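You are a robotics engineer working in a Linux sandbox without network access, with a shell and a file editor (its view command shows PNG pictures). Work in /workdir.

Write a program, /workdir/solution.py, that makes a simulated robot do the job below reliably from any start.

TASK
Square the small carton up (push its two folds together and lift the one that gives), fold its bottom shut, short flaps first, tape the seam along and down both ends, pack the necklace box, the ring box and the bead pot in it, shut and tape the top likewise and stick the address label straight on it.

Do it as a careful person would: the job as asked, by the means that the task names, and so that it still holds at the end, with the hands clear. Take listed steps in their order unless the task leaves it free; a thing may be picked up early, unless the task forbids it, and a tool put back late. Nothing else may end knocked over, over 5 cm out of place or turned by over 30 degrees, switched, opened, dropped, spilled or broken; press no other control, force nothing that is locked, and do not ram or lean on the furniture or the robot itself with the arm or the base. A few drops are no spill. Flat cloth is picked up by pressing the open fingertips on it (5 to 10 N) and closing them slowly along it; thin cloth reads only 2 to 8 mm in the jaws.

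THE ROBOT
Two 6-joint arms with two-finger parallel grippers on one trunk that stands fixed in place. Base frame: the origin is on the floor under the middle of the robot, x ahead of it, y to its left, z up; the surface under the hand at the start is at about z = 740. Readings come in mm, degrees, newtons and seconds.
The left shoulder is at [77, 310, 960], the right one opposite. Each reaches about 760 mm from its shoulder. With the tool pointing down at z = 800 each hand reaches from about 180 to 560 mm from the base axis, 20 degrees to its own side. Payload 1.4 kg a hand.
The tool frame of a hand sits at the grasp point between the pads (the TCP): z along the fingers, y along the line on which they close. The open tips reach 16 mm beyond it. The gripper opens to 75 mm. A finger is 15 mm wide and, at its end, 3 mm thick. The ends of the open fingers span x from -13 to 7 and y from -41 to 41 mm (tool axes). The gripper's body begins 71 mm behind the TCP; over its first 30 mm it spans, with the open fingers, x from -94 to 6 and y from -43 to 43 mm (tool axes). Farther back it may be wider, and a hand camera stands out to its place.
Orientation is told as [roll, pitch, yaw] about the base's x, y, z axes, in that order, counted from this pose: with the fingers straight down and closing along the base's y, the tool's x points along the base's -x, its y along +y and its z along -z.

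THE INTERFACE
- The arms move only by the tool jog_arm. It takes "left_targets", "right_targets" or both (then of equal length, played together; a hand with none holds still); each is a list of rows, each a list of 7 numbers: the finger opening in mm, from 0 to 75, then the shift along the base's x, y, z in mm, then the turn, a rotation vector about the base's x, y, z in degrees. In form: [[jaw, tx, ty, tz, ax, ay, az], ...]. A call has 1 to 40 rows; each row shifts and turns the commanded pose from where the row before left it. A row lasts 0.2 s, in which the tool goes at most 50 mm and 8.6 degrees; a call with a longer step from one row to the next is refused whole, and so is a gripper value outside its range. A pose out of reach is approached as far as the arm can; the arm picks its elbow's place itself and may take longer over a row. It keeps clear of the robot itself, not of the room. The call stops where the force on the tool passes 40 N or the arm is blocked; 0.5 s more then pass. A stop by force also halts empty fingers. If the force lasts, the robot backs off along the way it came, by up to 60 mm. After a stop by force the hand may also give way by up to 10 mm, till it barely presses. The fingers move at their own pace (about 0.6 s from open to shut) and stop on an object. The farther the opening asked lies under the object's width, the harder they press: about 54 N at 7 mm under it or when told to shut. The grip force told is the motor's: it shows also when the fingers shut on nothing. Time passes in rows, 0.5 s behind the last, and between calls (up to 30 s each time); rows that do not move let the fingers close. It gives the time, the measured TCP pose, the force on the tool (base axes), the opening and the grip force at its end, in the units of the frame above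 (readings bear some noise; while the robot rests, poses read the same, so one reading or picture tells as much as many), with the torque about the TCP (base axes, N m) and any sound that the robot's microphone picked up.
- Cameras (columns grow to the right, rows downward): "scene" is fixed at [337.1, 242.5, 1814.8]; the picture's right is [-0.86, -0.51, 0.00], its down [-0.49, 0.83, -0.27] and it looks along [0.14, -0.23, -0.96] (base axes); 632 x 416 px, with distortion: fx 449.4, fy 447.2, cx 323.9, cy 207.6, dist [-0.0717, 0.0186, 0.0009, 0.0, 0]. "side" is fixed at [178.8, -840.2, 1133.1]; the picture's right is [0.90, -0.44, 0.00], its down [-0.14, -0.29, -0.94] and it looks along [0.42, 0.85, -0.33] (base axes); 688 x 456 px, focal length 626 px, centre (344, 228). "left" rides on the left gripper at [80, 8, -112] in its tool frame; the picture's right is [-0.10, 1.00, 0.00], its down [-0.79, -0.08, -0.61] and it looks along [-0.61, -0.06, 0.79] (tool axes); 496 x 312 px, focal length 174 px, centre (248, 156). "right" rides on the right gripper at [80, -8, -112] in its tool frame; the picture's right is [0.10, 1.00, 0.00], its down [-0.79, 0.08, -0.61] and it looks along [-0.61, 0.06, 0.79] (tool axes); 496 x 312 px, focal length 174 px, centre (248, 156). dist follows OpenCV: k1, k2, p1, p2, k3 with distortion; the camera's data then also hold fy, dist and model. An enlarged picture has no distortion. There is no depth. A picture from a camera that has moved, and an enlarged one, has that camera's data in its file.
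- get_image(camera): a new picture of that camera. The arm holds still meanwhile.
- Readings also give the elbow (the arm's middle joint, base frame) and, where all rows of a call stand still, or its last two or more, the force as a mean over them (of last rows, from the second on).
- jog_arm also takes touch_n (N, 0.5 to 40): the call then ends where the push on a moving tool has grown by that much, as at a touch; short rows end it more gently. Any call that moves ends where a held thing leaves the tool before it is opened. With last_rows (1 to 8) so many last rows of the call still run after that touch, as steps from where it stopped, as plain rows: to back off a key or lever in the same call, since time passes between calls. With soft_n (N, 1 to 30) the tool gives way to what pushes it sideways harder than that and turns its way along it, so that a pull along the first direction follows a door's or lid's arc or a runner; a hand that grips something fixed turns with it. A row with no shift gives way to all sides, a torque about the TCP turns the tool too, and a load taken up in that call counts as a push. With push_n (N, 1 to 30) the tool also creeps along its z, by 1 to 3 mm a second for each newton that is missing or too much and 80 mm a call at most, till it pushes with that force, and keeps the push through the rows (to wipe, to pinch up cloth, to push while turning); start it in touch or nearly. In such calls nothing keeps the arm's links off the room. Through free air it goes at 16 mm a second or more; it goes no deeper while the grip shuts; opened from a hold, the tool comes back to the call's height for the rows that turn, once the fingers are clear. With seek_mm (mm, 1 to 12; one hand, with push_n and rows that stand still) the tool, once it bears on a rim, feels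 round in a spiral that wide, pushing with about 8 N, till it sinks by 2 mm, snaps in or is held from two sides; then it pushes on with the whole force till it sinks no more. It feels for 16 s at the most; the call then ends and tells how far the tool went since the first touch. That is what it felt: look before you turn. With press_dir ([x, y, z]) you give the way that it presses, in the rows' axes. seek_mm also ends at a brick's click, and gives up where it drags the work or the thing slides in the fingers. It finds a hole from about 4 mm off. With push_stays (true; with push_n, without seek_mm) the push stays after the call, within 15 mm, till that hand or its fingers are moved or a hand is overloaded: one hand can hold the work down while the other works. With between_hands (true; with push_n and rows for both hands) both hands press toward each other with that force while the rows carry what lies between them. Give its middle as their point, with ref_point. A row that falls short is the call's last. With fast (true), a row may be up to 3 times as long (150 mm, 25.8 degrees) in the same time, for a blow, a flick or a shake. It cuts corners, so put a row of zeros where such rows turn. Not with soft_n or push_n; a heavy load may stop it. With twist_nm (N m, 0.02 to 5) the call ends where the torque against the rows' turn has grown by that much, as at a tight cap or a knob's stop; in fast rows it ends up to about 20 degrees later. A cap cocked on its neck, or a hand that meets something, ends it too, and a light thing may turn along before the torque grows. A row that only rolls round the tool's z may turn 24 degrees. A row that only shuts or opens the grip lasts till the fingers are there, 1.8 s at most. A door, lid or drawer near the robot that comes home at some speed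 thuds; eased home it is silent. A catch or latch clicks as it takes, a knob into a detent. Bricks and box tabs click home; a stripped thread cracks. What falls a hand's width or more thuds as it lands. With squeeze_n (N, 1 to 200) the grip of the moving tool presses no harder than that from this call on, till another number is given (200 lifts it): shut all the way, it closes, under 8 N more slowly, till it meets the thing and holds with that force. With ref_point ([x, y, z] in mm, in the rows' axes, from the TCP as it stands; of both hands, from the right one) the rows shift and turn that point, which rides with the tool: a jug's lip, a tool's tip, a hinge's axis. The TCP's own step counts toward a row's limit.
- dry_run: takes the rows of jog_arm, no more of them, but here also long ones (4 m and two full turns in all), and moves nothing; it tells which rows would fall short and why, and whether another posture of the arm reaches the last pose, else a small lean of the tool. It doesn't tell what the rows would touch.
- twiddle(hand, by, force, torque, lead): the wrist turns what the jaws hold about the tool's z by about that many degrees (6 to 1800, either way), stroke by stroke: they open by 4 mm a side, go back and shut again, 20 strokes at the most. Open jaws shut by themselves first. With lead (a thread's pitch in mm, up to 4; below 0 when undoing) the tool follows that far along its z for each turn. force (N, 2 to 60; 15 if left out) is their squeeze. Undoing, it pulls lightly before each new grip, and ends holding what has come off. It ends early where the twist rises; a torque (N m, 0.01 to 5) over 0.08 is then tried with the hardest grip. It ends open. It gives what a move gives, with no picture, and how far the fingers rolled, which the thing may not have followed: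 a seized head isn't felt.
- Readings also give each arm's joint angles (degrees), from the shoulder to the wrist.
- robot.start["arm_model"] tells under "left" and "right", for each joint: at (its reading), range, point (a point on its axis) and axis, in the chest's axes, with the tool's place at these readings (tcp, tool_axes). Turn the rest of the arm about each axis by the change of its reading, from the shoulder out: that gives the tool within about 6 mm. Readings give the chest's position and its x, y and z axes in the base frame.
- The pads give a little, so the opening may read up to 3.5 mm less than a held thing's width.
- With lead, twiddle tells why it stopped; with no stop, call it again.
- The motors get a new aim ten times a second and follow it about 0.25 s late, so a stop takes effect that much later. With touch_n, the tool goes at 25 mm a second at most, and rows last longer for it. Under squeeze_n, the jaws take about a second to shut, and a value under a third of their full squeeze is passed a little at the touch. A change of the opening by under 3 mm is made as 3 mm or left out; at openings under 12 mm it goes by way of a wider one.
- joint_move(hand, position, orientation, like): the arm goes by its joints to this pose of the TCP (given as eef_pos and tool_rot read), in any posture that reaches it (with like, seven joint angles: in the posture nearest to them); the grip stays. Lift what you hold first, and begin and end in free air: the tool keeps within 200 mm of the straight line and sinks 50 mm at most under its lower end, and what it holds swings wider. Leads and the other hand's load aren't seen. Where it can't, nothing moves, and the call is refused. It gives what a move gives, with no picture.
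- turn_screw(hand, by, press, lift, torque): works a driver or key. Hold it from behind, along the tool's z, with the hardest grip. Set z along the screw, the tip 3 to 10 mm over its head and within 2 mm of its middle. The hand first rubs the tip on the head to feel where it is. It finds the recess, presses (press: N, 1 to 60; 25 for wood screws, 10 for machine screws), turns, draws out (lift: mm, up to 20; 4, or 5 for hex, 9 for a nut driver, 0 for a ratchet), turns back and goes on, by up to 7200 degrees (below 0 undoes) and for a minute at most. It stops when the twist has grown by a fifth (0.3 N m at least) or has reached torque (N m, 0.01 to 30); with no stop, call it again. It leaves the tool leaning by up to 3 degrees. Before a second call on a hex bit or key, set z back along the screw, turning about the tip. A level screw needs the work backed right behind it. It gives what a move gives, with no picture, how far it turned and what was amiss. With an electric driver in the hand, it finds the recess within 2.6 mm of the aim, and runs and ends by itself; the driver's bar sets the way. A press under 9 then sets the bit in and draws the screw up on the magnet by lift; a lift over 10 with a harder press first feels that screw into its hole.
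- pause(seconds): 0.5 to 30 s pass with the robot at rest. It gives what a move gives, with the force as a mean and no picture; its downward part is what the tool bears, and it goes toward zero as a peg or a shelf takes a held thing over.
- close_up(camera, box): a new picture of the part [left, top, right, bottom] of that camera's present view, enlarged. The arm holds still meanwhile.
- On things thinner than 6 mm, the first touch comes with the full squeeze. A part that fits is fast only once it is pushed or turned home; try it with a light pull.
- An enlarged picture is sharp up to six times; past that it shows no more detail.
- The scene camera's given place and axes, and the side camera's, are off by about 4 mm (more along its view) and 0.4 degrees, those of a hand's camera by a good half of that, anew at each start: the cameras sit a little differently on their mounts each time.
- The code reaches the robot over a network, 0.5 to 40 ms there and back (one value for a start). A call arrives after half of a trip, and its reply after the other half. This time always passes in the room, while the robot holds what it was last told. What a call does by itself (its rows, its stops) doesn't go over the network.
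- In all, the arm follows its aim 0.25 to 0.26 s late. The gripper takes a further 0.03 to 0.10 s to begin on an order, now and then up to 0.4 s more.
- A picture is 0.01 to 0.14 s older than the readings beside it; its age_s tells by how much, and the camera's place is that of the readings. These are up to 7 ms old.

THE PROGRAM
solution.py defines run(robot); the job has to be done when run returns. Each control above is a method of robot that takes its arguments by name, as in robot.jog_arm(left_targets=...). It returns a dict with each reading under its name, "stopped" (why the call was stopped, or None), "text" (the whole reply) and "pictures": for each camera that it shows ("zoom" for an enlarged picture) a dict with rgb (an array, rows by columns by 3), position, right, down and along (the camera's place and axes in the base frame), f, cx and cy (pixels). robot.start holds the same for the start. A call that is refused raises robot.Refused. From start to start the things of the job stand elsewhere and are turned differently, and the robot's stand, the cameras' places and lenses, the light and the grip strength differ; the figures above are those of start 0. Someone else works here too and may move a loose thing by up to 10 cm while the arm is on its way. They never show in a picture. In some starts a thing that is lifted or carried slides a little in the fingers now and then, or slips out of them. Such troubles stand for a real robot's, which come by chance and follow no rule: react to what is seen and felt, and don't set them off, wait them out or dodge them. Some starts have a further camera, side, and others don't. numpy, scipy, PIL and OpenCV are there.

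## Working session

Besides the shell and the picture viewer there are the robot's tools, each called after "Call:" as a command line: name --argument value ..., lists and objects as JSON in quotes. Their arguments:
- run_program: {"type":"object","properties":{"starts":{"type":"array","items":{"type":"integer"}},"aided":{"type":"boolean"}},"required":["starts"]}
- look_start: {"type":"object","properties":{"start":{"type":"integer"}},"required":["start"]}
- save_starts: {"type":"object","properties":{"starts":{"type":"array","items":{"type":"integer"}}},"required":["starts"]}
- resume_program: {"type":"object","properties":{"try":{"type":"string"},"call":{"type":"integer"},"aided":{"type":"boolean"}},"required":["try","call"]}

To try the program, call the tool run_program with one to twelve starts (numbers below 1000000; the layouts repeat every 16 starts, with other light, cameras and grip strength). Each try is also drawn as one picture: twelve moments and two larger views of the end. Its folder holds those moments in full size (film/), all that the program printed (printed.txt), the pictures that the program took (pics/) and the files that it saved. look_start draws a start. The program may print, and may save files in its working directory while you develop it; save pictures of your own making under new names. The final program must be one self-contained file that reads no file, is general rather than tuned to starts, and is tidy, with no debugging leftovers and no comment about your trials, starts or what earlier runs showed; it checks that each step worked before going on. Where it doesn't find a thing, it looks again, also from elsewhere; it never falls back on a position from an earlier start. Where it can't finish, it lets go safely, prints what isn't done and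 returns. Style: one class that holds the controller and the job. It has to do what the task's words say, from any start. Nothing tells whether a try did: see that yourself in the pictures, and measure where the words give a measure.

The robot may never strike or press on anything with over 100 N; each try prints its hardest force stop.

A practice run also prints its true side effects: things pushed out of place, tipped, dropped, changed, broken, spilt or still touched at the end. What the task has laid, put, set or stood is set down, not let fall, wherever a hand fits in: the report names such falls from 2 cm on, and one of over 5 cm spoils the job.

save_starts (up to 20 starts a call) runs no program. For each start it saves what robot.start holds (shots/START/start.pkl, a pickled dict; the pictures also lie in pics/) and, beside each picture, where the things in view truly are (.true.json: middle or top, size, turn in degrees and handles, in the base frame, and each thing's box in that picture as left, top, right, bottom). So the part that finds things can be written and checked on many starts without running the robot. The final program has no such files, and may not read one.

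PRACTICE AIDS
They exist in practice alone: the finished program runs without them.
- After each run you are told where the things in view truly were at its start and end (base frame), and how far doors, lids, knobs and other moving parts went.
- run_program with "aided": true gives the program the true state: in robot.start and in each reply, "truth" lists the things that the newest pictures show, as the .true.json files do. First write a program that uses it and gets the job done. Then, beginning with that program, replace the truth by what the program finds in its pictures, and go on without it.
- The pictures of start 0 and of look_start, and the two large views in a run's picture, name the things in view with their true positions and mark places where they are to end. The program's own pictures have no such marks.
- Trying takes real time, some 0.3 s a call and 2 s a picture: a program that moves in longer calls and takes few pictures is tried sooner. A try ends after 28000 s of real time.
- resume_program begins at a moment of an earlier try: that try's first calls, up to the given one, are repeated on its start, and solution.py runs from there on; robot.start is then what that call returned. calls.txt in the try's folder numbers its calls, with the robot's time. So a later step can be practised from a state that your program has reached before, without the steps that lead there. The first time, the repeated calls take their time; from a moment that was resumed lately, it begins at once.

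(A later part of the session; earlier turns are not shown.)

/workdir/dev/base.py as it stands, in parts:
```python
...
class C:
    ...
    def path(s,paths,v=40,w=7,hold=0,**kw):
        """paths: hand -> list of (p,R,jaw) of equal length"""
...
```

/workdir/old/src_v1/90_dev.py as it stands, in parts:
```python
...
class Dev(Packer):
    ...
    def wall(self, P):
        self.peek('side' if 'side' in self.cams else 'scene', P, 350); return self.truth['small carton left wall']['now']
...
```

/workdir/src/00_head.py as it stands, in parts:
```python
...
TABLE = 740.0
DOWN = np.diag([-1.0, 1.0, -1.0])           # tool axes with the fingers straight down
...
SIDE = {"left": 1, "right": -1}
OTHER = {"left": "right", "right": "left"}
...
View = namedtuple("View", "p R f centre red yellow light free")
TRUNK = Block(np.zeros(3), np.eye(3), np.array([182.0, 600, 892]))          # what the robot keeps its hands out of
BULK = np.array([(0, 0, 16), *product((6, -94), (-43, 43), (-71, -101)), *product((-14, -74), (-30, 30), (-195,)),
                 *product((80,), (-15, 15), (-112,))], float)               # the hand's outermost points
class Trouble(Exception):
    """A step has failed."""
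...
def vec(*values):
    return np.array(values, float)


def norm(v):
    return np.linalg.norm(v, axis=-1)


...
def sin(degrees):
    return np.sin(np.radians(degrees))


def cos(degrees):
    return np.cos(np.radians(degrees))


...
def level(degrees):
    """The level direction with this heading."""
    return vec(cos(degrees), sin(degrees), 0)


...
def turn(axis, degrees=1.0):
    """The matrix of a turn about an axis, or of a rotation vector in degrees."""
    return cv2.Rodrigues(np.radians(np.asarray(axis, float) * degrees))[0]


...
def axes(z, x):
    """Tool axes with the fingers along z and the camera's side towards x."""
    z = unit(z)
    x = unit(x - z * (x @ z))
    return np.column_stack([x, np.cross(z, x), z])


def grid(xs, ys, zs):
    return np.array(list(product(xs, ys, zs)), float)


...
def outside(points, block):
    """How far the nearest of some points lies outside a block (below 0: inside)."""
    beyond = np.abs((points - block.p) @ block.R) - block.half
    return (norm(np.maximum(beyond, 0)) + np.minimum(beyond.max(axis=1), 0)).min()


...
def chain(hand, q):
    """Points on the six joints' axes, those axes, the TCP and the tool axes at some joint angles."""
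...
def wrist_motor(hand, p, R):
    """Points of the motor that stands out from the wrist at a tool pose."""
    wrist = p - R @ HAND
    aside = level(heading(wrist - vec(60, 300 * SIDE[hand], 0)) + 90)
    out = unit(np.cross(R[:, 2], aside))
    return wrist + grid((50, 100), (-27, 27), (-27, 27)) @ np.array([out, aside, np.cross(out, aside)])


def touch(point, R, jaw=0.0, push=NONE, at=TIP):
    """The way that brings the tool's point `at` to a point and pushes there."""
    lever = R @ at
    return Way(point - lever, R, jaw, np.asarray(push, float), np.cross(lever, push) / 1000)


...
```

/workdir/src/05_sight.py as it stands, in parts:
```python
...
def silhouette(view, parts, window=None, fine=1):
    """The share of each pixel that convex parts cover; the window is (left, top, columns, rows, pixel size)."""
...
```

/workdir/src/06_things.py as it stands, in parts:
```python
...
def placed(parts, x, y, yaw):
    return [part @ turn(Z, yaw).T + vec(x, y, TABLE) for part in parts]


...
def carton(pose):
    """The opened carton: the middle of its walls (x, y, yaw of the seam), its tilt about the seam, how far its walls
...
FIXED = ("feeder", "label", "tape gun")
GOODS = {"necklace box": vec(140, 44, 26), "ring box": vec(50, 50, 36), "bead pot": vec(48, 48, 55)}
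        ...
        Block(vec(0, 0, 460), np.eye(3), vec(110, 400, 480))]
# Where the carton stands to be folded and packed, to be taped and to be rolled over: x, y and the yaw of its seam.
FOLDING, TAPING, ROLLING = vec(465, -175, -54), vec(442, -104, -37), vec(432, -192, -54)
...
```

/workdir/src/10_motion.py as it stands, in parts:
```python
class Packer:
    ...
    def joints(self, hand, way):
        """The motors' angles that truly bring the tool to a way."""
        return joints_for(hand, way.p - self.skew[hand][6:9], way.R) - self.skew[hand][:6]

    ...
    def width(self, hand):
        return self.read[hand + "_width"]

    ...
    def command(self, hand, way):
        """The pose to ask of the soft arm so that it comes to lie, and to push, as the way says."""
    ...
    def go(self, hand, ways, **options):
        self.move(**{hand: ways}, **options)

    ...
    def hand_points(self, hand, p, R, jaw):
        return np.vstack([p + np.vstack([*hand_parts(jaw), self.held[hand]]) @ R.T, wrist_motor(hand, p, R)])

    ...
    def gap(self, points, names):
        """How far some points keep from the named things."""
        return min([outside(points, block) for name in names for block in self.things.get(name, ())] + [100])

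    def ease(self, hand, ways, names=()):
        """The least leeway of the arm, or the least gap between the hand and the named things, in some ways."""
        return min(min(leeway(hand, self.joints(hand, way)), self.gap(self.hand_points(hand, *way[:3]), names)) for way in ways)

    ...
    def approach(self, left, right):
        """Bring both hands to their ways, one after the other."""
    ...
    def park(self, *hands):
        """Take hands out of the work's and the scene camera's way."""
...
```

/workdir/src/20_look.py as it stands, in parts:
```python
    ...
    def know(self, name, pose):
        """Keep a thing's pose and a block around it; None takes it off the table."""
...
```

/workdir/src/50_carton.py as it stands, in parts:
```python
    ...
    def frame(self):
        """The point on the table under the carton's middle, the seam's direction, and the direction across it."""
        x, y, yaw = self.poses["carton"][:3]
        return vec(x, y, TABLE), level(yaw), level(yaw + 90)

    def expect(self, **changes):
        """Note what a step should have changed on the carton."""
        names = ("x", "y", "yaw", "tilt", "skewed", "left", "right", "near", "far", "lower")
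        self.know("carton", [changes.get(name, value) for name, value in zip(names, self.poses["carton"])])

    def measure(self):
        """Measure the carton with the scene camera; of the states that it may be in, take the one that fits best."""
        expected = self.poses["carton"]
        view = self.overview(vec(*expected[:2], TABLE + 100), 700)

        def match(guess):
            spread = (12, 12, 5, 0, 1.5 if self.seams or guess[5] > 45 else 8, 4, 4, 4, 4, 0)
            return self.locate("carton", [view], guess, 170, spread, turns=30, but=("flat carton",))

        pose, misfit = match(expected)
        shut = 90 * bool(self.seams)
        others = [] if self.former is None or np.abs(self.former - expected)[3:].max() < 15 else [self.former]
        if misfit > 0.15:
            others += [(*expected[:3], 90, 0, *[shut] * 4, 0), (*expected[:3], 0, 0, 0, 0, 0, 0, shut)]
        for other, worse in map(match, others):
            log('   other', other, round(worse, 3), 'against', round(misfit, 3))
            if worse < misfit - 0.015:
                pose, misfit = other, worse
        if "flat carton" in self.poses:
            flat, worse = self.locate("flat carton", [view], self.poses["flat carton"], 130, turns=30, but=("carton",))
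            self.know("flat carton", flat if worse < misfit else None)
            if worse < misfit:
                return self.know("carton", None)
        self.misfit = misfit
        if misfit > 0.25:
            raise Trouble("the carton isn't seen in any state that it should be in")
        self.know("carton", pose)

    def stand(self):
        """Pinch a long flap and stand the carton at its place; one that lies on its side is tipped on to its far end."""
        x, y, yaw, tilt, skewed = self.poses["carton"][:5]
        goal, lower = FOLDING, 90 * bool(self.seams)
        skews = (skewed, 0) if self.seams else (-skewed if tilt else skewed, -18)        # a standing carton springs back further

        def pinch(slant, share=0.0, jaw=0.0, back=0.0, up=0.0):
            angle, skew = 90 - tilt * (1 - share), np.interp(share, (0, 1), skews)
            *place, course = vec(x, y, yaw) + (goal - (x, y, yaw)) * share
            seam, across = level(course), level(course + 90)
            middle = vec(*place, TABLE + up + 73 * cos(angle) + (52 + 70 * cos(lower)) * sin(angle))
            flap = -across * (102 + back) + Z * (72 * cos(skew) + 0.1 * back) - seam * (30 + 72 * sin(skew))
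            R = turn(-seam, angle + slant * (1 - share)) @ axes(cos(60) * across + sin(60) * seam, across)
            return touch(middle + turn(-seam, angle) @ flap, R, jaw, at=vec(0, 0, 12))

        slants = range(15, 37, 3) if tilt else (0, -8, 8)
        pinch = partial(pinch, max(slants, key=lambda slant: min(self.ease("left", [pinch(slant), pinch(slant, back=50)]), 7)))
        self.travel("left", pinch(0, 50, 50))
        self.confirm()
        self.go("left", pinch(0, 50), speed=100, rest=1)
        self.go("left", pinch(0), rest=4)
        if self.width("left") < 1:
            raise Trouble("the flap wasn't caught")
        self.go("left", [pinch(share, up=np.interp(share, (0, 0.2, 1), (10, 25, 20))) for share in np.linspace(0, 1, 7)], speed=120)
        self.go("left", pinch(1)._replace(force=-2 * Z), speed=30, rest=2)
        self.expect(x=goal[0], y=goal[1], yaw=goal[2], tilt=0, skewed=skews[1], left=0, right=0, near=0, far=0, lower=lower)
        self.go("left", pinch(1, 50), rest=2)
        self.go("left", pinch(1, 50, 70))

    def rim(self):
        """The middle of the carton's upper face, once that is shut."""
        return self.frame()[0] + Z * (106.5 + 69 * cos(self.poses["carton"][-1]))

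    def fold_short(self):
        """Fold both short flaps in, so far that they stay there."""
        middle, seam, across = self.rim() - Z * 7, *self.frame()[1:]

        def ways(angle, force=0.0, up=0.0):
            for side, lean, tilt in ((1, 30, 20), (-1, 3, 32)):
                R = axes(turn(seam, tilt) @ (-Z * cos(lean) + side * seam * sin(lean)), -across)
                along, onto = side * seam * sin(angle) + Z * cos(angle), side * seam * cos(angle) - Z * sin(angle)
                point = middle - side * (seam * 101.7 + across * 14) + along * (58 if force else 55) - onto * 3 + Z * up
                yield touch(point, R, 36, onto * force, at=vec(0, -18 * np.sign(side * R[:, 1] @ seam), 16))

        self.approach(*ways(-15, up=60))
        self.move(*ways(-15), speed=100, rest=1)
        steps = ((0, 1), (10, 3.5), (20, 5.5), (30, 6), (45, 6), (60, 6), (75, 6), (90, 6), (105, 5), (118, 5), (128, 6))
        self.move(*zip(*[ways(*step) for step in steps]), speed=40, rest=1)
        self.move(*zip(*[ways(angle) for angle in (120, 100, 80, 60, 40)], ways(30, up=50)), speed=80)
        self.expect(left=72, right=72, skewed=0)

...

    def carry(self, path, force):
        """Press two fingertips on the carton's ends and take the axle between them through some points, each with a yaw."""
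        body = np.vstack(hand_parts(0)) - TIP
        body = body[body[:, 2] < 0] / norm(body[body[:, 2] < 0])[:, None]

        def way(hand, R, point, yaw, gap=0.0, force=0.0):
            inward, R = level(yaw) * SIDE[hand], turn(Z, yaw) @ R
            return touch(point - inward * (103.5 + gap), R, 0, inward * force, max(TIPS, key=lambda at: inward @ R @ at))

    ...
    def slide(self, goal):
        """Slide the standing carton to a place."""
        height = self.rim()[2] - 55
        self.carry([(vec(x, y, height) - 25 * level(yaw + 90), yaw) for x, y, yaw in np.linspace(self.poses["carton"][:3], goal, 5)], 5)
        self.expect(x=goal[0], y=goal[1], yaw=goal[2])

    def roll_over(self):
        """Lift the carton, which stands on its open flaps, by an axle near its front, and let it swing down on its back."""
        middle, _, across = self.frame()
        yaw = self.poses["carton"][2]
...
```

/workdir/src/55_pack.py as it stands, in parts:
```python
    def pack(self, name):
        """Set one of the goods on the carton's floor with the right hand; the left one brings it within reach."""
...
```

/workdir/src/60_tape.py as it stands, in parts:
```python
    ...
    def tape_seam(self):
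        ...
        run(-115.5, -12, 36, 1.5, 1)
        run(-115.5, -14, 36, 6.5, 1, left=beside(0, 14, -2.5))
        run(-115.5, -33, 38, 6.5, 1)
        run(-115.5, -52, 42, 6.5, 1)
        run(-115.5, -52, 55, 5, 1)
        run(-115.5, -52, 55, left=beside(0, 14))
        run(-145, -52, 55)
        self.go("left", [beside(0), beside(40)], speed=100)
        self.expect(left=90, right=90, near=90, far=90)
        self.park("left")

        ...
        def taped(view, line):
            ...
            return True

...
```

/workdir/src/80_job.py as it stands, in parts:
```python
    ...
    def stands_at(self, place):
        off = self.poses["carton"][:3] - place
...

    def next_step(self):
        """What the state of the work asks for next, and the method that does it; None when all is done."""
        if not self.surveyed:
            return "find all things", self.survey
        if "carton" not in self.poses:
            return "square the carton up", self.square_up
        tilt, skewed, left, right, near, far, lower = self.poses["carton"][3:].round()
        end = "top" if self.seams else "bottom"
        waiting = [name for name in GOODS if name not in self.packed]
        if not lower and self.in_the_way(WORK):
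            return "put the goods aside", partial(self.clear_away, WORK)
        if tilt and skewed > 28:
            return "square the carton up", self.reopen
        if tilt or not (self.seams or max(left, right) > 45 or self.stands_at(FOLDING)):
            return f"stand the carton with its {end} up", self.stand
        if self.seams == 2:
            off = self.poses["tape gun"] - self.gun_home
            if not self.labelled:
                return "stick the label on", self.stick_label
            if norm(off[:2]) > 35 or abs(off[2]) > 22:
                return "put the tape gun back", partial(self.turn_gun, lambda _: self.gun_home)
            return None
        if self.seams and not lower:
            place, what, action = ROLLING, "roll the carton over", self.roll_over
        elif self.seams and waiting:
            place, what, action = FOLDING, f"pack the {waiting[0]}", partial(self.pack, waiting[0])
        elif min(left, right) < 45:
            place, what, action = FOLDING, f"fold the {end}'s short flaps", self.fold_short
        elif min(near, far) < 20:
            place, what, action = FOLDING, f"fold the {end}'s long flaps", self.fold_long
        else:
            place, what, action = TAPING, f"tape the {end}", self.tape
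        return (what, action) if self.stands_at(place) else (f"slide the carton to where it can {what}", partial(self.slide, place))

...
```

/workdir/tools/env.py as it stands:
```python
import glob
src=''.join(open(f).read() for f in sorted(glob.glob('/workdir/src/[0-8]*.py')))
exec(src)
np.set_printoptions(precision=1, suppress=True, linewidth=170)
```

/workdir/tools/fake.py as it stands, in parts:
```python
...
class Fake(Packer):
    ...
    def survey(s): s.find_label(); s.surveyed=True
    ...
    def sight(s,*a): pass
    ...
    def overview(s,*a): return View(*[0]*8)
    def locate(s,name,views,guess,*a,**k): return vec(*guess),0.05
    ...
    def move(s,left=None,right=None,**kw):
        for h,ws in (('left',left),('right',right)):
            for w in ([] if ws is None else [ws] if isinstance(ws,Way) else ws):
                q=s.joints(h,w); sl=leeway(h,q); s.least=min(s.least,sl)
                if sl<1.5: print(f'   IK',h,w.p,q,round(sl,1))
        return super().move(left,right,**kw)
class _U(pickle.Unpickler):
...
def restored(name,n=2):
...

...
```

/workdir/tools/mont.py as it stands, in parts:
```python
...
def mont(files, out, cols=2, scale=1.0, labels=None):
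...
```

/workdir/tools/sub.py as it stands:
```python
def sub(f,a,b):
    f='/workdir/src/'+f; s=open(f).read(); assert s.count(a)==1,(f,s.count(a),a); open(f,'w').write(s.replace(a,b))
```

```bash
cd /workdir && grep -A3 'STEP #239' runs/102_start30/log.txt | cut -c1-170; cat > dev/q10.py <<'E'
exec(open('/workdir/tools/env.py').read())
import pickle,glob,sys,time
log=lambda *a:None
def load(f):
    v,poses,truth,top=pickle.load(open(f,'rb')); v=View(*[x.astype(np.float32) if getattr(x,'dtype',None)==np.float16 else x for x in v])
    c=Packer.__new__(Packer); c.poses=poses; c.top=top; c.packed={g:1 for g in GOODS if g not in poses}; c.things={}
    return c,v,truth
H={'open':(0,0,0,-4),'L':(73,0,0,-4),'R':(0,73,0,-4),'LR':(73,73,0,-4),'far':(85,85,0,36),'both':(86,86,39,36),'shut':(90,90,90,90)}
if __name__=='__main__':
  for f in sys.argv[1:]:
    c,v,T=load(f); p=c.poses['carton']; t=time.time(); out=[]
    g=lambda n:T.get('small carton '+n,{}).get('now'); e=' top flap' if p[9] else ' bottom flap'
    for k,h in H.items():
        q,m=c.locate('carton',[v],(*p[:3],0,p[4],*h,p[9]),0,(12,12,5,0,3,0,0,0,0,0)); out.append(f'{k} {m:.3f}')
    print(f[9:],[round(g(s+e)) for s in ('left','right','front','back')],*out,round(time.time()-t))
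E
(python3 dev/q10.py runs/102_start30/v{109,119,141,219}.pkl runs/102_start32/v{117,127,149}.pkl runs/102_start33/v{098,108,119}.pkl > /tmp/a & python3 dev/q10.py runs/102_start35/v{127,137,148}.pkl runs/102_start36/v130.pkl runs/102_start40/v{139,340,350,368}.pkl runs/102_start43/v137.pkl runs/102_start47/v118.pkl >/tmp/b; wait; cat /tmp/a /tmp/b)
```

```text
STEP #239 605s roll the carton over
confirm 0
   other [ 479.8 -159.3  -68.5    0.     6.3   90.    90.    90.1   90.     0. ] 0.19 against 0.17
   other [ 508.7 -147.4  -58.5   90.    -1.8   90.    90.    90.    90.     0. ] 0.17 against 0.17
start30/v109.pkl [0, 0, 1, -3] open 0.171 L 0.373 R 0.371 LR 0.521 far 0.582 both 0.610 shut 0.637 3
start30/v119.pkl [73, 73, -1, -5] open 0.590 L 0.274 R 0.362 LR 0.096 far 0.181 both 0.267 shut 0.319 3
start30/v141.pkl [87, 87, 41, 37] open 0.649 L 0.389 R 0.502 LR 0.288 far 0.169 both 0.066 shut 0.120 4
start30/v219.pkl [90, 90, 90, 90] open 0.822 L 0.502 R 0.647 LR 0.378 far 0.271 both 0.169 shut 0.024 3
start32/v117.pkl [0, 0, 0, -4] open 0.088 L 0.254 R 0.218 LR 0.371 far 0.427 both 0.575 shut 0.586 3
start32/v127.pkl [73, 74, -1, -7] open 0.476 L 0.243 R 0.246 LR 0.055 far 0.150 both 0.306 shut 0.327 3
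start32/v149.pkl [87, 86, 41, 37] open 0.747 L 0.459 R 0.487 LR 0.287 far 0.174 both 0.052 shut 0.111 3
start33/v098.pkl [0, 0, 1, -4] open 0.064 L 0.164 R 0.168 LR 0.266 far 0.272 both 0.321 shut 0.358 3
start33/v108.pkl [70, 1, 0, -7] open 0.192 L 0.076 R 0.298 LR 0.176 far 0.201 both 0.243 shut 0.301 3
start33/v119.pkl [70, 1, 0, -7] open 0.166 L 0.071 R 0.287 LR 0.153 far 0.174 both 0.228 shut 0.306 3
start35/v127.pkl [0, 0, 0, -6] open 0.165 L 0.327 R 0.319 LR 0.470 far 0.614 both 0.638 shut 0.670 3
start35/v137.pkl [72, 6, -2, -9] open 0.432 L 0.168 R 0.482 LR 0.276 far 0.495 both 0.547 shut 0.478 3
start35/v148.pkl [72, 6, -2, -9] open 0.410 L 0.167 R 0.445 LR 0.253 far 0.471 both 0.509 shut 0.498 3
start36/v130.pkl [72, 8, -2, -8] open 0.209 L 0.109 R 0.289 LR 0.150 far 0.174 both 0.248 shut 0.321 3
start40/v139.pkl [86, 86, 41, 37] open 0.362 L 0.267 R 0.309 LR 0.209 far 0.146 both 0.064 shut 0.106 3
start40/v340.pkl [-1, 1, -6, 0] open 0.089 L 0.089 R 0.218 LR 0.218 far 0.334 both 0.427 shut 0.230 3
start40/v350.pkl [73, 73, -6, 0] open 0.349 L 0.349 R 0.092 LR 0.092 far 0.143 both 0.343 shut 0.269 3
start40/v368.pkl [85, 84, 33, 0] open 0.289 L 0.289 R 0.113 LR 0.113 far 0.075 both 0.272 shut 0.271 3
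start43/v137.pkl [72, 8, -1, -11] open 0.205 L 0.106 R 0.229 LR 0.127 far 0.168 both 0.225 shut 0.238 3
start47/v118.pkl [73, 10, -1, -8] open 0.113 L 0.066 R 0.154 LR 0.102 far 0.112 both 0.227 shut 0.254 4
```

```bash
cd /workdir && cat > dev/q11.py <<'E'
exec(open('/workdir/dev/q10.py').read().split("if __name__")[0])
import sys; sys.path.insert(0,'tools'); from mont import mont
ims=[]
for f,g in (('runs/102_start30/v249.pkl',(488,-154,-54,90,0,90,90,90,90,0)),('runs/102_start30/v293.pkl',(540,-150,-77,90,0,90,90,90,90,0))):
    c,v,T=load(f); print({k:t['centre'] for k,t in T.items() if 'carton' in k and t['n']==max(t['n'] for t in T.values())})
    for within in (0,170):
        q,m=c.locate('carton',[v],g,within,(12,12,5,0,1.5,0,0,0,0,0),turns=30); print(q,m)
        _,mask,known=c.sight(v,'carton'); s=silhouette(v,carton(q))
        ims.append((np.dstack([s,known*0.3,mask])*255).astype(np.uint8))
    ims.append(cv2.cvtColor(np.clip(np.exp(v.light)*150,0,255).astype(np.uint8),cv2.COLOR_GRAY2BGR))
mont(ims,'view/a.png',3,0.6)
E
python3 dev/q11.py
```

```text
Traceback (most recent call last):
  File "/workdir/dev/q11.py", line 5, in <module>
    c,v,T=load(f); print({k:t['centre'] for k,t in T.items() if 'carton' in k and t['n']==max(t['n'] for t in T.values())})
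                            ~^^^^^^^^^^
KeyError: 'centre'
```

View /workdir/view/a.png

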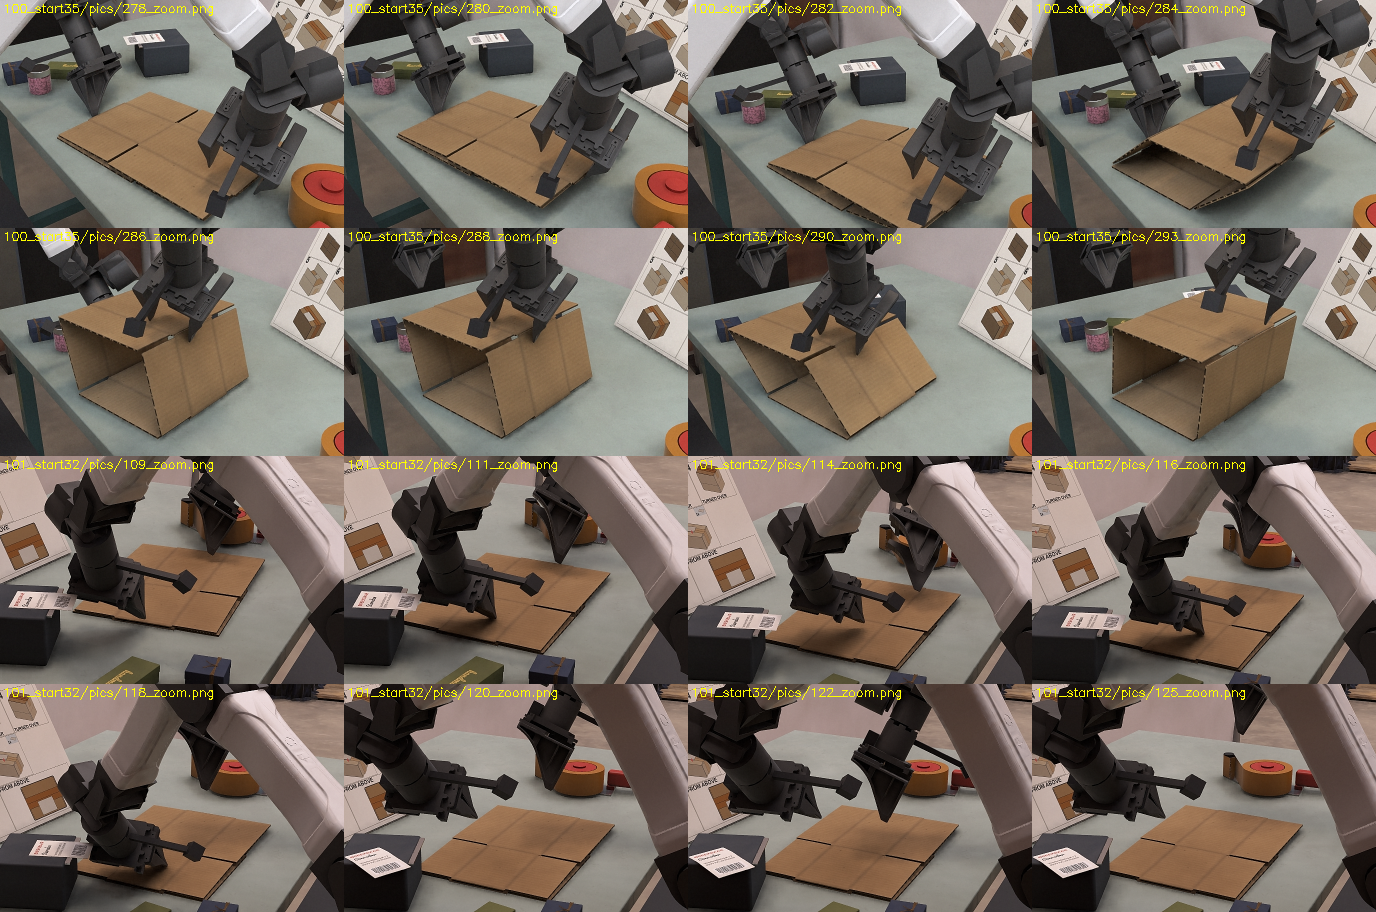

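```bash
cd /workdir && sed -i "s/; print({k:t.*$//" dev/q11.py && python3 dev/q11.py
```

```text
[ 510.2 -147.1  -59.8   90.     0.7   90.    90.    90.    90.     0. ] 0.15446731
[ 510.8 -146.3  -59.8   90.    -1.4   90.    90.    90.    90.     0. ] 0.16417669
[ 548.  -153.   -76.9   90.    -3.4   90.    90.    90.    90.     0. ] 0.026184302
[ 547.6 -151.8  -76.9   90.    -2.4   90.    90.    90.    90.     0. ] 0.026492827
```

View /workdir/view/a.png

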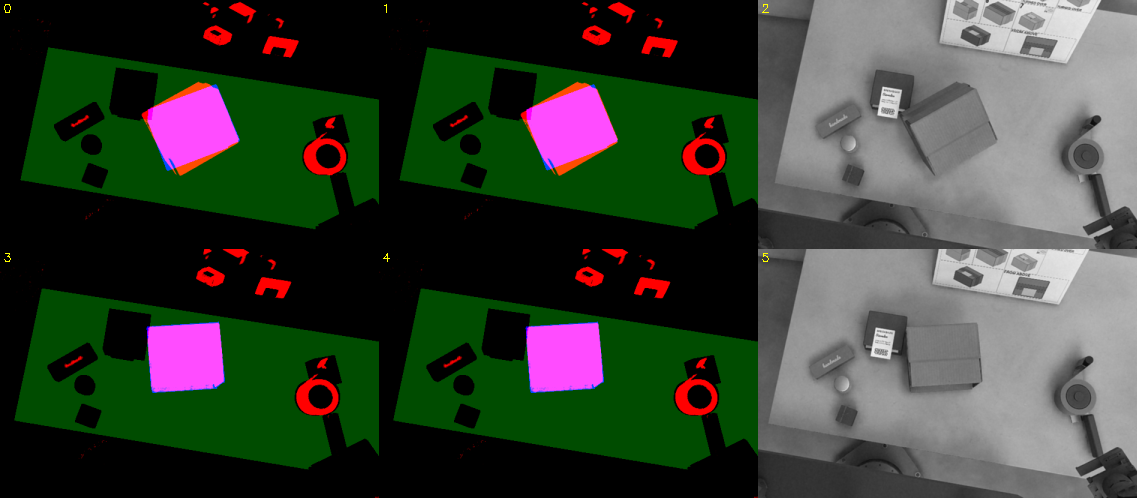

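```bash
cd /workdir && cat > dev/q12.py <<'E'
exec(open('/workdir/tools/fake.py').read())
c=restored('102_40_351'); print(c.skew['left'])
q=vec(61.2,55.8,121.4,-87.9,115.2,-82.2); P,_,p,R=chain('left',q); print(P,p,outside(p+BULK@R.T,TRUNK),outside(P[3:5],TRUNK)-22, wrist_motor('left',p,R).min(0))
c=Fake(2)
def pinch(place,h,side,angle,pitch,at=82,back=0.,lag=1.):
    seam,across=level(place[2]),level(place[2]+90); middle=vec(*place[:2],TABLE+h)
    T,forward=turn(seam,side*angle),-Z*cos(pitch)+seam*sin(pitch)
    point=middle-Z*3.5+side*across*70-seam*at+T@(Z*54+side*across*2-forward*back)
    return touch(point,T@axes(forward,-Z),0,at=vec(0,0,12))
for h in (106.5,175.5):
  for place in ((465,-175,-54),(480,-185,-54),(480,-165,-54),(465,-195,-54),(465,-175,-46),(465,-175,-62)):
    out=[]
    for pitch in (80,72,64,56):
        out.append([round(min(c.ease('left',[pinch(place,h,s,a,pitch,back=b)]) for a,b in ((0,60),(0,0),(42,45),(45,0),(84,0)))) for s in (1,-1)])
    print(h,place,out)
for a in (0,45,84):
  for s in (1,-1): print(a,s,c.joints('left',pinch((465,-175,-54),106.5,s,a,72)),c.joints('left',pinch((465,-175,-54),175.5,s,a,72)))
E
python3 dev/q12.py
```

```text
[-0.2  0.   0.4  2.4 -0.8 -1.2 12.7  2.4 -2.8 -1.2  0.3 -0.1]
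[[  60.   300.   960. ]
 [  69.6  282.5  960. ]
 [ 174.8   91.1 1108.4]
 [ 209.5   28.1  866.6]
 [ 245.1  -36.7  867.5]
 [ 245.1  -36.7  867.5]] [405.3 -99.2 863.2] 20.178223575665243 5.462070138754228 [207.9 -72.8 917.2]
106.5 (465, -175, -54) [[-1, 2], [3, 7], [5, 13], [5, 20]]
106.5 (480, -185, -54) [[2, 5], [6, 10], [11, 17], [10, 24]]
106.5 (480, -165, -54) [[-1, 3], [3, 8], [7, 15], [9, 22]]
106.5 (465, -195, -54) [[2, 4], [6, 9], [6, 15], [5, 22]]
106.5 (465, -175, -46) [[1, -1], [2, 3], [1, 8], [1, 14]]
106.5 (465, -175, -62) [[-2, 6], [1, 12], [4, 19], [9, 22]]
175.5 (465, -175, -54) [[10, 12], [13, 17], [13, 23], [12, 29]]
175.5 (480, -185, -54) [[12, 15], [16, 20], [18, 26], [18, 32]]
175.5 (480, -165, -54) [[10, 13], [13, 18], [17, 24], [18, 30]]
175.5 (465, -195, -54) [[12, 14], [14, 19], [13, 24], [12, 31]]
175.5 (465, -175, -46) [[11, 10], [9, 14], [9, 18], [10, 24]]
175.5 (465, -175, -62) [[9, 16], [12, 22], [15, 28], [17, 22]]
0 1 [ 36.6  29.2 117.7 -38.1  73.5  -5.5] [ 36.6  20.2 112.2 -23.6  73.5  -5.5]
0 -1 [ 57.5  26.4 122.7 -41.1  93.3   1.1] [ 57.5  16.9 117.1 -25.9  93.3   1.1]
45 1 [ 52.   34.9 124.8 -56.8 100.7 -44. ] [ 52.   23.  122.1 -42.2 100.7 -44. ]
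45 -1 [ 41.7  35.9 122.3 -54.2  65.4  40.6] [ 41.7  24.3 119.6 -40.   65.4  40.6]
84 1 [ 58.7  56.6 120.7 -85.3 112.6 -83.5] [ 58.7  41.9 124.6 -74.5 112.6 -83.5]
84 -1 [ 35.5  57.9 115.5 -81.1  53.6  82.9] [ 35.5  44.  119.3 -71.   53.6  82.9]
```

```bash
cd /workdir && python3 - <<'E'
import sys; sys.path.insert(0,'tools')
from sub import sub
f='50_carton.py'
s=open('src/'+f).read()
a=s.index("    def fold_short"); b=s.index("    def carry")
s=s[:a]+'''    def fold_short(self, hand):
        """Fold the short flap on a hand's side in, so far that it stays there; the other hand backs the opposite wall."""
        middle, seam, across = self.rim() - Z * 7, *self.frame()[1:]
        other, inward = OTHER[hand], seam * SIDE[hand]
        hinge = (seam * 101.7 + across * 14) * SIDE[hand]
        tools = {"left": axes(turn(seam, 20) @ (seam * sin(30) - Z * cos(30)), -across),
                 "right": axes(turn(seam, 32) @ (-seam * sin(3) - Z * cos(3)), -across)}

        def ways(angle, force=0.0, gap=0.0, up=0.0):
            along, onto = inward * sin(angle) + Z * cos(angle), inward * cos(angle) - Z * sin(angle)
            level_force = force * max(cos(angle), 0)
            fold = touch(middle - hinge + along * (59 if force else 55) - onto * 3 + Z * up, tools[hand], 36,
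                         onto * force - Z * 0.3 * level_force, vec(0, -18 * np.sign(tools[hand][:, 1] @ inward), 16))
            back = touch(middle + hinge + inward * (5 + gap) + Z * (1.3 * up - 14), tools[other], 0, -inward * level_force)
            return (fold, back) if hand == "left" else (back, fold)

        self.approach(*ways(-15, gap=18, up=60))
        self.move(*ways(-15, gap=18), speed=100, rest=1)
        steps = ((0, 1), (10, 3.5), (20, 5.5), (30, 6), (45, 6), (60, 6), (75, 6), (90, 6), (105, 5), (118, 5), (128, 6))
        self.move(*zip(*[ways(*step) for step in steps]), speed=40, rest=1)
        self.move(*zip(*[ways(angle, gap=12) for angle in (120, 100, 80, 60, 40)], ways(30, gap=12, up=50)), speed=80)
        self.reach_stage(1 if hand == "right" else 2)

    def fold_long(self, side):
        """Pinch the far (1) or the near (-1) long flap and fold it; the right hand keeps the short ones under the first."""
        middle, seam, across = self.rim(), *self.frame()[1:]

        def hold(up, aside=12):
            return touch(middle - across * aside + Z * up, axes(turn(seam, 33) @ -Z, -across), 75)

        def pinch(angle, jaw=0.0, down=0.0, twist=0.0, back=0.0):
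            T, forward = turn(seam, side * angle), -Z * cos(72) + seam * sin(72)
            point = middle - Z * 3.5 + side * across * 70 - seam * 82 + T @ (Z * 54 + side * across * 2 - forward * back)
            way = touch(point, T @ axes(forward, -Z), jaw, -Z * down, at=vec(0, 0, 12))
            return way._replace(torque=way.torque + side * seam * twist)

        self.approach(pinch(0, 45, back=60), hold(110) if side == 1 else self.way["right"])
        self.move(pinch(0, 45), hold(-10) if side == 1 else None, speed=100, rest=1)
        self.go("left", pinch(0), rest=3)
        if self.width("left") < 1:
            raise Trouble("the flap wasn't caught")
        self.go("left", [pinch(angle, 0, 7, twist) for angle, twist in ((0, 0), (15, 0.3), (30, 0.15), (45, 0))], speed=60, spin=30)
        if side == 1:
            self.go("right", hold(110, 30))
            self.park("right")
        self.go("left", [pinch(angle, 0, 5) for angle in (60, 84)], speed=60, spin=30, rest=2)
        self.go("left", [pinch(60, 0, 3), pinch(42)])
        self.go("left", pinch(42, 34), rest=1)
        self.go("left", pinch(42, 34, back=45))
        self.reach_stage(3 if side == 1 else 4)

'''+s[b:]
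a=s.index("    def measure(self)"); b=s.index("    def stand(self)")
s=s[:a]+'''    def stage(self):
        """How far the standing carton's upper end is shut."""
        return int(norm(STAGES - self.poses["carton"][5:9]).argmin())

    def reach_stage(self, stage):
        self.expect(skewed=0, **dict(zip(("left", "right", "near", "far"), STAGES[stage])))

    def measure(self):
        """Measure the carton with the scene camera; of the states that it may be in, take the one that fits best."""
        expected, stage = self.poses["carton"], self.stage()
        view = self.overview(vec(*expected[:2], TABLE + 100), 700)

        def match(guess, within=170):
            spread = (12, 12, 5, 0, 2 if self.seams or guess[6] > 45 else 8, 0, 0, 0, 0, 0)
            return self.locate("carton", [view], guess, within, spread, turns=30, but=("flat carton",))

        pose, misfit = match(expected)
        shut = 90 * bool(self.seams)
        others = []
        if not expected[3] and stage < 5:
            others += [match((*pose[:5], *STAGES[k], pose[9]), 0) for k in (stage - 1, stage + 1) if 0 <= k < 5]
        if self.former is not None and np.abs(self.former - expected)[[3, 9]].max() > 45:
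            others += [match(self.former)]
        if misfit > 0.2:
            others += [match((*expected[:3], 90, 0, *[shut] * 4, 0)), match((*expected[:3], 0, 0, 0, 0, 0, 0, shut))]
        for other, worse in others:
            if worse < misfit - 0.015:
                log('   other', other, round(worse, 3), 'against', pose, round(misfit, 3))
                pose, misfit = other, worse
        if "flat carton" in self.poses:
            flat, worse = self.locate("flat carton", [view], self.poses["flat carton"], 130, turns=30, but=("carton",))
            self.know("flat carton", flat if worse < misfit else None)
            if worse < misfit:
                return self.know("carton", None)
        self.misfit = misfit
        if misfit > 0.3:
            raise Trouble("the carton isn't seen in any state that it should be in")
        self.know("carton", pose)

'''+s[b:]
open('src/'+f,'w').write(s)
sub(f,"skewed=skews[1], left=0, right=0, near=0, far=0, lower=lower)","skewed=skews[1], left=0, right=0, near=0, far=-3, lower=lower)")
sub('60_tape.py',"self.expect(left=90, right=90, near=90, far=90)","self.reach_stage(5)")
sub('06_things.py',"# Where the carton stands","""# The angles at which the upper flaps (left, right, near, far) come to rest as they are folded in turn and then taped.
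STAGES = np.array([(0, 0, 0, -3), (0, 73, 0, -3), (73, 73, 0, -3), (85, 85, 0, 36), (86, 86, 39, 36), (90, 90, 90, 90)], float)
# Where the carton stands""")
f='80_job.py'
sub(f,"""        tilt, skewed, left, right, near, far, lower = self.poses["carton"][3:].round()
""","""        (tilt, skewed, lower), stage = self.poses["carton"][[3, 4, 9]].round(), self.stage()
""")
sub(f,"self.seams or max(left, right) > 45 or self.stands_at(FOLDING)","self.seams or stage or self.stands_at(FOLDING)")
sub(f,"""        elif min(left, right) < 45:
            place, what, action = FOLDING, f"fold the {end}'s short flaps", self.fold_short
        elif min(near, far) < 20:
            place, what, action = FOLDING, f"fold the {end}'s long flaps", self.fold_long
""","""        elif stage < 2:
            hand = ("right", "left")[stage]
            place, what, action = FOLDING, f"fold the {end}'s {hand} flap", partial(self.fold_short, hand)
        elif stage < 4:
            place, what, action = FOLDING, f"fold the {end}'s {('far', 'near')[stage - 2]} flap", partial(self.fold_long, 5 - 2 * stage)
""")
s=open('tools/fake.py').read()
s=s.replace("""                if sl<1.5: print(f'   IK',h,w.p,q,round(sl,1))
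""","""                fn=[f.name for f in traceback.extract_stack()]
                if 'travel' in fn: continue
                name=[n for n in fn if n not in ('move','go','settle','dab','run','let_go')][-1]+('T' if s.seams else '')+h[0]
                d=s.__dict__.setdefault('stat',{}).setdefault(name,[99,99,''])
                d[0]=min(d[0],round(sl))
                pts=s.hand_points(h,*w[:3]); skip={'lift_gun':['tape gun'],'lay_gun':['tape gun'],'take_label':['label','feeder']}.get(name[:-1].rstrip('T'),[])
                for t in s.things:
                    if t in FIXED and t not in skip or t in GOODS and name[:4] not in ('pick','set_'):
                        g=s.gap(pts,[t])
                        if g<d[1]: d[1]=round(g); d[2]=t
""").replace("import pickle,","import traceback, pickle,")
open('tools/fake.py','w').write(s)
E
cat > dev/q13.py <<'E'
exec(open('/workdir/tools/fake.py').read())
import sys
def quick(s,hand,goal,upright=False,speed=0): s.move(**{hand:goal},speed=500,spin=42) if 0 else (s.way.__setitem__(hand,goal), s.asked.__setitem__(hand,s.command(hand,goal)), s.robot.r.update({hand+'_eef_pos':s.asked[hand][0],hand+'_tool_rot':Rotation.from_matrix(s.asked[hand][1]@DOWN.T).as_euler('xyz',degrees=True)}), s.read.update(s.robot.r))
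Fake.travel=quick
if __name__=='__main__':
 for place in ((465,-175,-54),(473,-182,-54),(480,-188,-55),(478,-198,-56)):
  FOLDING[:]=place; out={}
  for seams in (0,1):
    c=Fake(2); c.survey(); c.know('flat carton',None); c.seams=seams
    for g,p in zip(GOODS,((380,40,0),(380,35,0),(380,35,0))): c.know(g,None)
    c.know('carton',(*(ROLLING[:2]+70*level(36)[:2] if seams else (460,-150)),-54 if seams else -75,90,0,*[90*seams]*4,0)); c.robot.thick=2; c.stand()
    if seams:
        for g in GOODS: c.know(g,(360,35,0)); c.pack(g)
    c.robot.thick=2; c.fold_short('right'); c.fold_short('left'); c.fold_long(1); c.fold_long(-1); c.slide(TAPING)
    out.update({k:v[0] for k,v in c.stat.items() if k[:4]!='pick'})
  print(place,out)
E
python3 dev/q13.py
```

```text
(465, -175, -54) {'standl': 12, 'fold_shortl': 12, 'fold_shortr': 20, 'fold_longl': 13, 'fold_longr': 31, 'carryl': 22, 'carryr': 9, 'standTl': 9, 'packTr': 15, 'set_downTl': 31, 'fold_shortTl': 22, 'fold_shortTr': 27, 'fold_longTl': 3, 'fold_longTr': 39, 'carryTl': 17, 'carryTr': 8}
(473, -182, -54) {'standl': 12, 'fold_shortl': 9, 'fold_shortr': 18, 'fold_longl': 15, 'fold_longr': 30, 'carryl': 22, 'carryr': 9, 'standTl': 9, 'packTr': 14, 'set_downTl': 28, 'fold_shortTl': 20, 'fold_shortTr': 26, 'fold_longTl': 5, 'fold_longTr': 38, 'carryTl': 17, 'carryTr': 8}
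(480, -188, -55) {'standl': 10, 'fold_shortl': 5, 'fold_shortr': 17, 'fold_longl': 16, 'fold_longr': 29, 'carryl': 22, 'carryr': 9, 'standTl': 9, 'packTr': 13, 'set_downTl': 30, 'fold_shortTl': 18, 'fold_shortTr': 25, 'fold_longTl': 6, 'fold_longTr': 37, 'carryTl': 17, 'carryTr': 8}
(478, -198, -56) {'standl': 7, 'fold_shortl': 2, 'fold_shortr': 18, 'fold_longl': 17, 'fold_longr': 30, 'carryl': 22, 'carryr': 9, 'standTl': 9, 'packTr': 13, 'set_downTl': 30, 'fold_shortTl': 16, 'fold_shortTr': 26, 'fold_longTl': 7, 'fold_longTr': 38, 'carryTl': 17, 'carryTr': 8}
```

```bash
cd /workdir && cat > dev/q14.py <<'E'
exec(open('/workdir/dev/q13.py').read().split("if __name__")[0])
import sys
for n in map(int,sys.argv[1:]):
  for place in ((432,-192,-54),(415,-205,-54),(420,-215,-54),(420,-215,-62),(405,-225,-54),(430,-235,-54),(430,-225,-66)):
    c=Fake(n); c.survey(); c.know('flat carton',None); c.seams=1
    for g in GOODS: c.know(g,None)
    c.know('carton',(*TAPING,0,0,90,90,90,90,0)); c.slide(vec(*place)); a={k:v for k,v in c.stat.items()}; c.stat={}
    sweep=placed([grid(np.linspace(-106,106,9),np.linspace(-75,150,8),(50,))],*place)[0]
    c.roll_over(); c.robot.thick=2; c.stand()
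    print(n,place,'gap',round(c.gap(sweep,FIXED)),'near x',round(sweep[:,0].min()),'slide',[v[:2] for v in a.values()],'roll+stand',[v[:2] for v in c.stat.values()])
E
(python3 dev/q14.py 14 > /tmp/a & python3 dev/q14.py 11 > /tmp/b; wait; cat /tmp/a /tmp/b); python3 - <<'E'
exec(open('/workdir/tools/fake.py').read())
for n in range(16):
    c=Fake(n); c.survey()
    f=lambda place,far:round(c.gap(placed([grid(np.linspace(-106,106,9),np.linspace(-75,far,8),(50,))],*place)[0],FIXED))
    print(n,f(ROLLING,150),f(TAPING,75),f((484,-192,-56),75),c.poses['feeder'],c.poses['tape gun'])
E
```

```text
14 (432, -192, -54) gap 13 near x 309 slide [[24, 82], [14, 46]] roll+stand [[29, 23], [14, 23], [9, 73]]
14 (415, -205, -54) gap 32 near x 292 slide [[24, 99], [14, 54]] roll+stand [[25, 40], [11, 30], [8, 73]]
14 (420, -215, -54) gap 39 near x 297 slide [[24, 95], [14, 50]] roll+stand [[26, 35], [9, 29], [8, 73]]
14 (420, -215, -62) gap 25 near x 304 slide [[24, 64], [14, 73]] roll+stand [[25, 20], [13, 19], [9, 73]]
14 (405, -225, -54) gap 55 near x 282 slide [[24, 99], [14, 63]] roll+stand [[24, 36], [7, 25], [8, 73]]
14 (430, -235, -54) gap 41 near x 307 slide [[24, 86], [13, 43]] roll+stand [[29, 25], [11, 34], [8, 73]]
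14 (430, -225, -66) gap 37 near x 318 slide [[24, 40], [14, 69]] roll+stand [[24, 27], [16, 18], [14, 73]]
11 (432, -192, -54) gap 22 near x 309 slide [[24, 91], [14, 62]] roll+stand [[29, 40], [14, 23], [9, 81]]
11 (415, -205, -54) gap 43 near x 292 slide [[24, 99], [14, 61]] roll+stand [[25, 49], [11, 18], [8, 81]]
11 (420, -215, -54) gap 48 near x 297 slide [[24, 99], [14, 54]] roll+stand [[26, 43], [9, 21], [8, 81]]
11 (420, -215, -62) gap 42 near x 304 slide [[24, 78], [14, 73]] roll+stand [[29, 14], [13, 30], [9, 81]]
11 (405, -225, -54) gap 65 near x 282 slide [[24, 99], [14, 55]] roll+stand [[24, 46], [7, 25], [8, 81]]
11 (430, -235, -54) gap 58 near x 307 slide [[24, 99], [13, 37]] roll+stand [[29, 36], [11, 47], [8, 81]]
11 (430, -225, -66) gap 42 near x 318 slide [[24, 54], [14, 75]] roll+stand [[24, 29], [17, 32], [14, 81]]
0 74 96 100 [589.5 111.6 -69. ] [ 520. -520.    5.]
1 61 54 95 [712.2 -70.9 -58. ] [ 520. -520.    5.]
2 100 100 100 [ 692.9  112.  -120. ] [ 520. -520.    5.]
3 100 100 100 [ 664.2   81.8 -112. ] [ 520. -520.    5.]
4 100 100 100 [654.2  88.9 -78. ] [ 499. -513.    5.]
5 100 100 100 [ 495.   199.5 -103. ] [ 520. -520.    5.]
6 100 100 100 [573.  242.3 -88. ] [ 520. -520.    5.]
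7 100 100 100 [ 636.2  217.9 -122. ] [ 520. -520.    5.]
8 81 99 100 [626.  80. -90.] [ 520. -520.    5.]
9 51 66 81 [ 618.5   32.4 -111. ] [ 448. -613.    5.]
10 81 99 100 [626.  80. -90.] [ 520. -520.    5.]
11 22 45 60 [ 586.3   13.1 -127. ] [ 499. -563.    5.]
12 100 100 100 [607.5 136.9 -81. ] [ 520. -520.    5.]
13 100 100 100 [659.2 106.9 -78. ] [ 520. -520.    5.]
14 13 31 43 [576.  30. -90.] [ 520. -520.    5.]
15 99 100 86 [623.3 193.3 -79. ] [ 499. -463.    5.]
```

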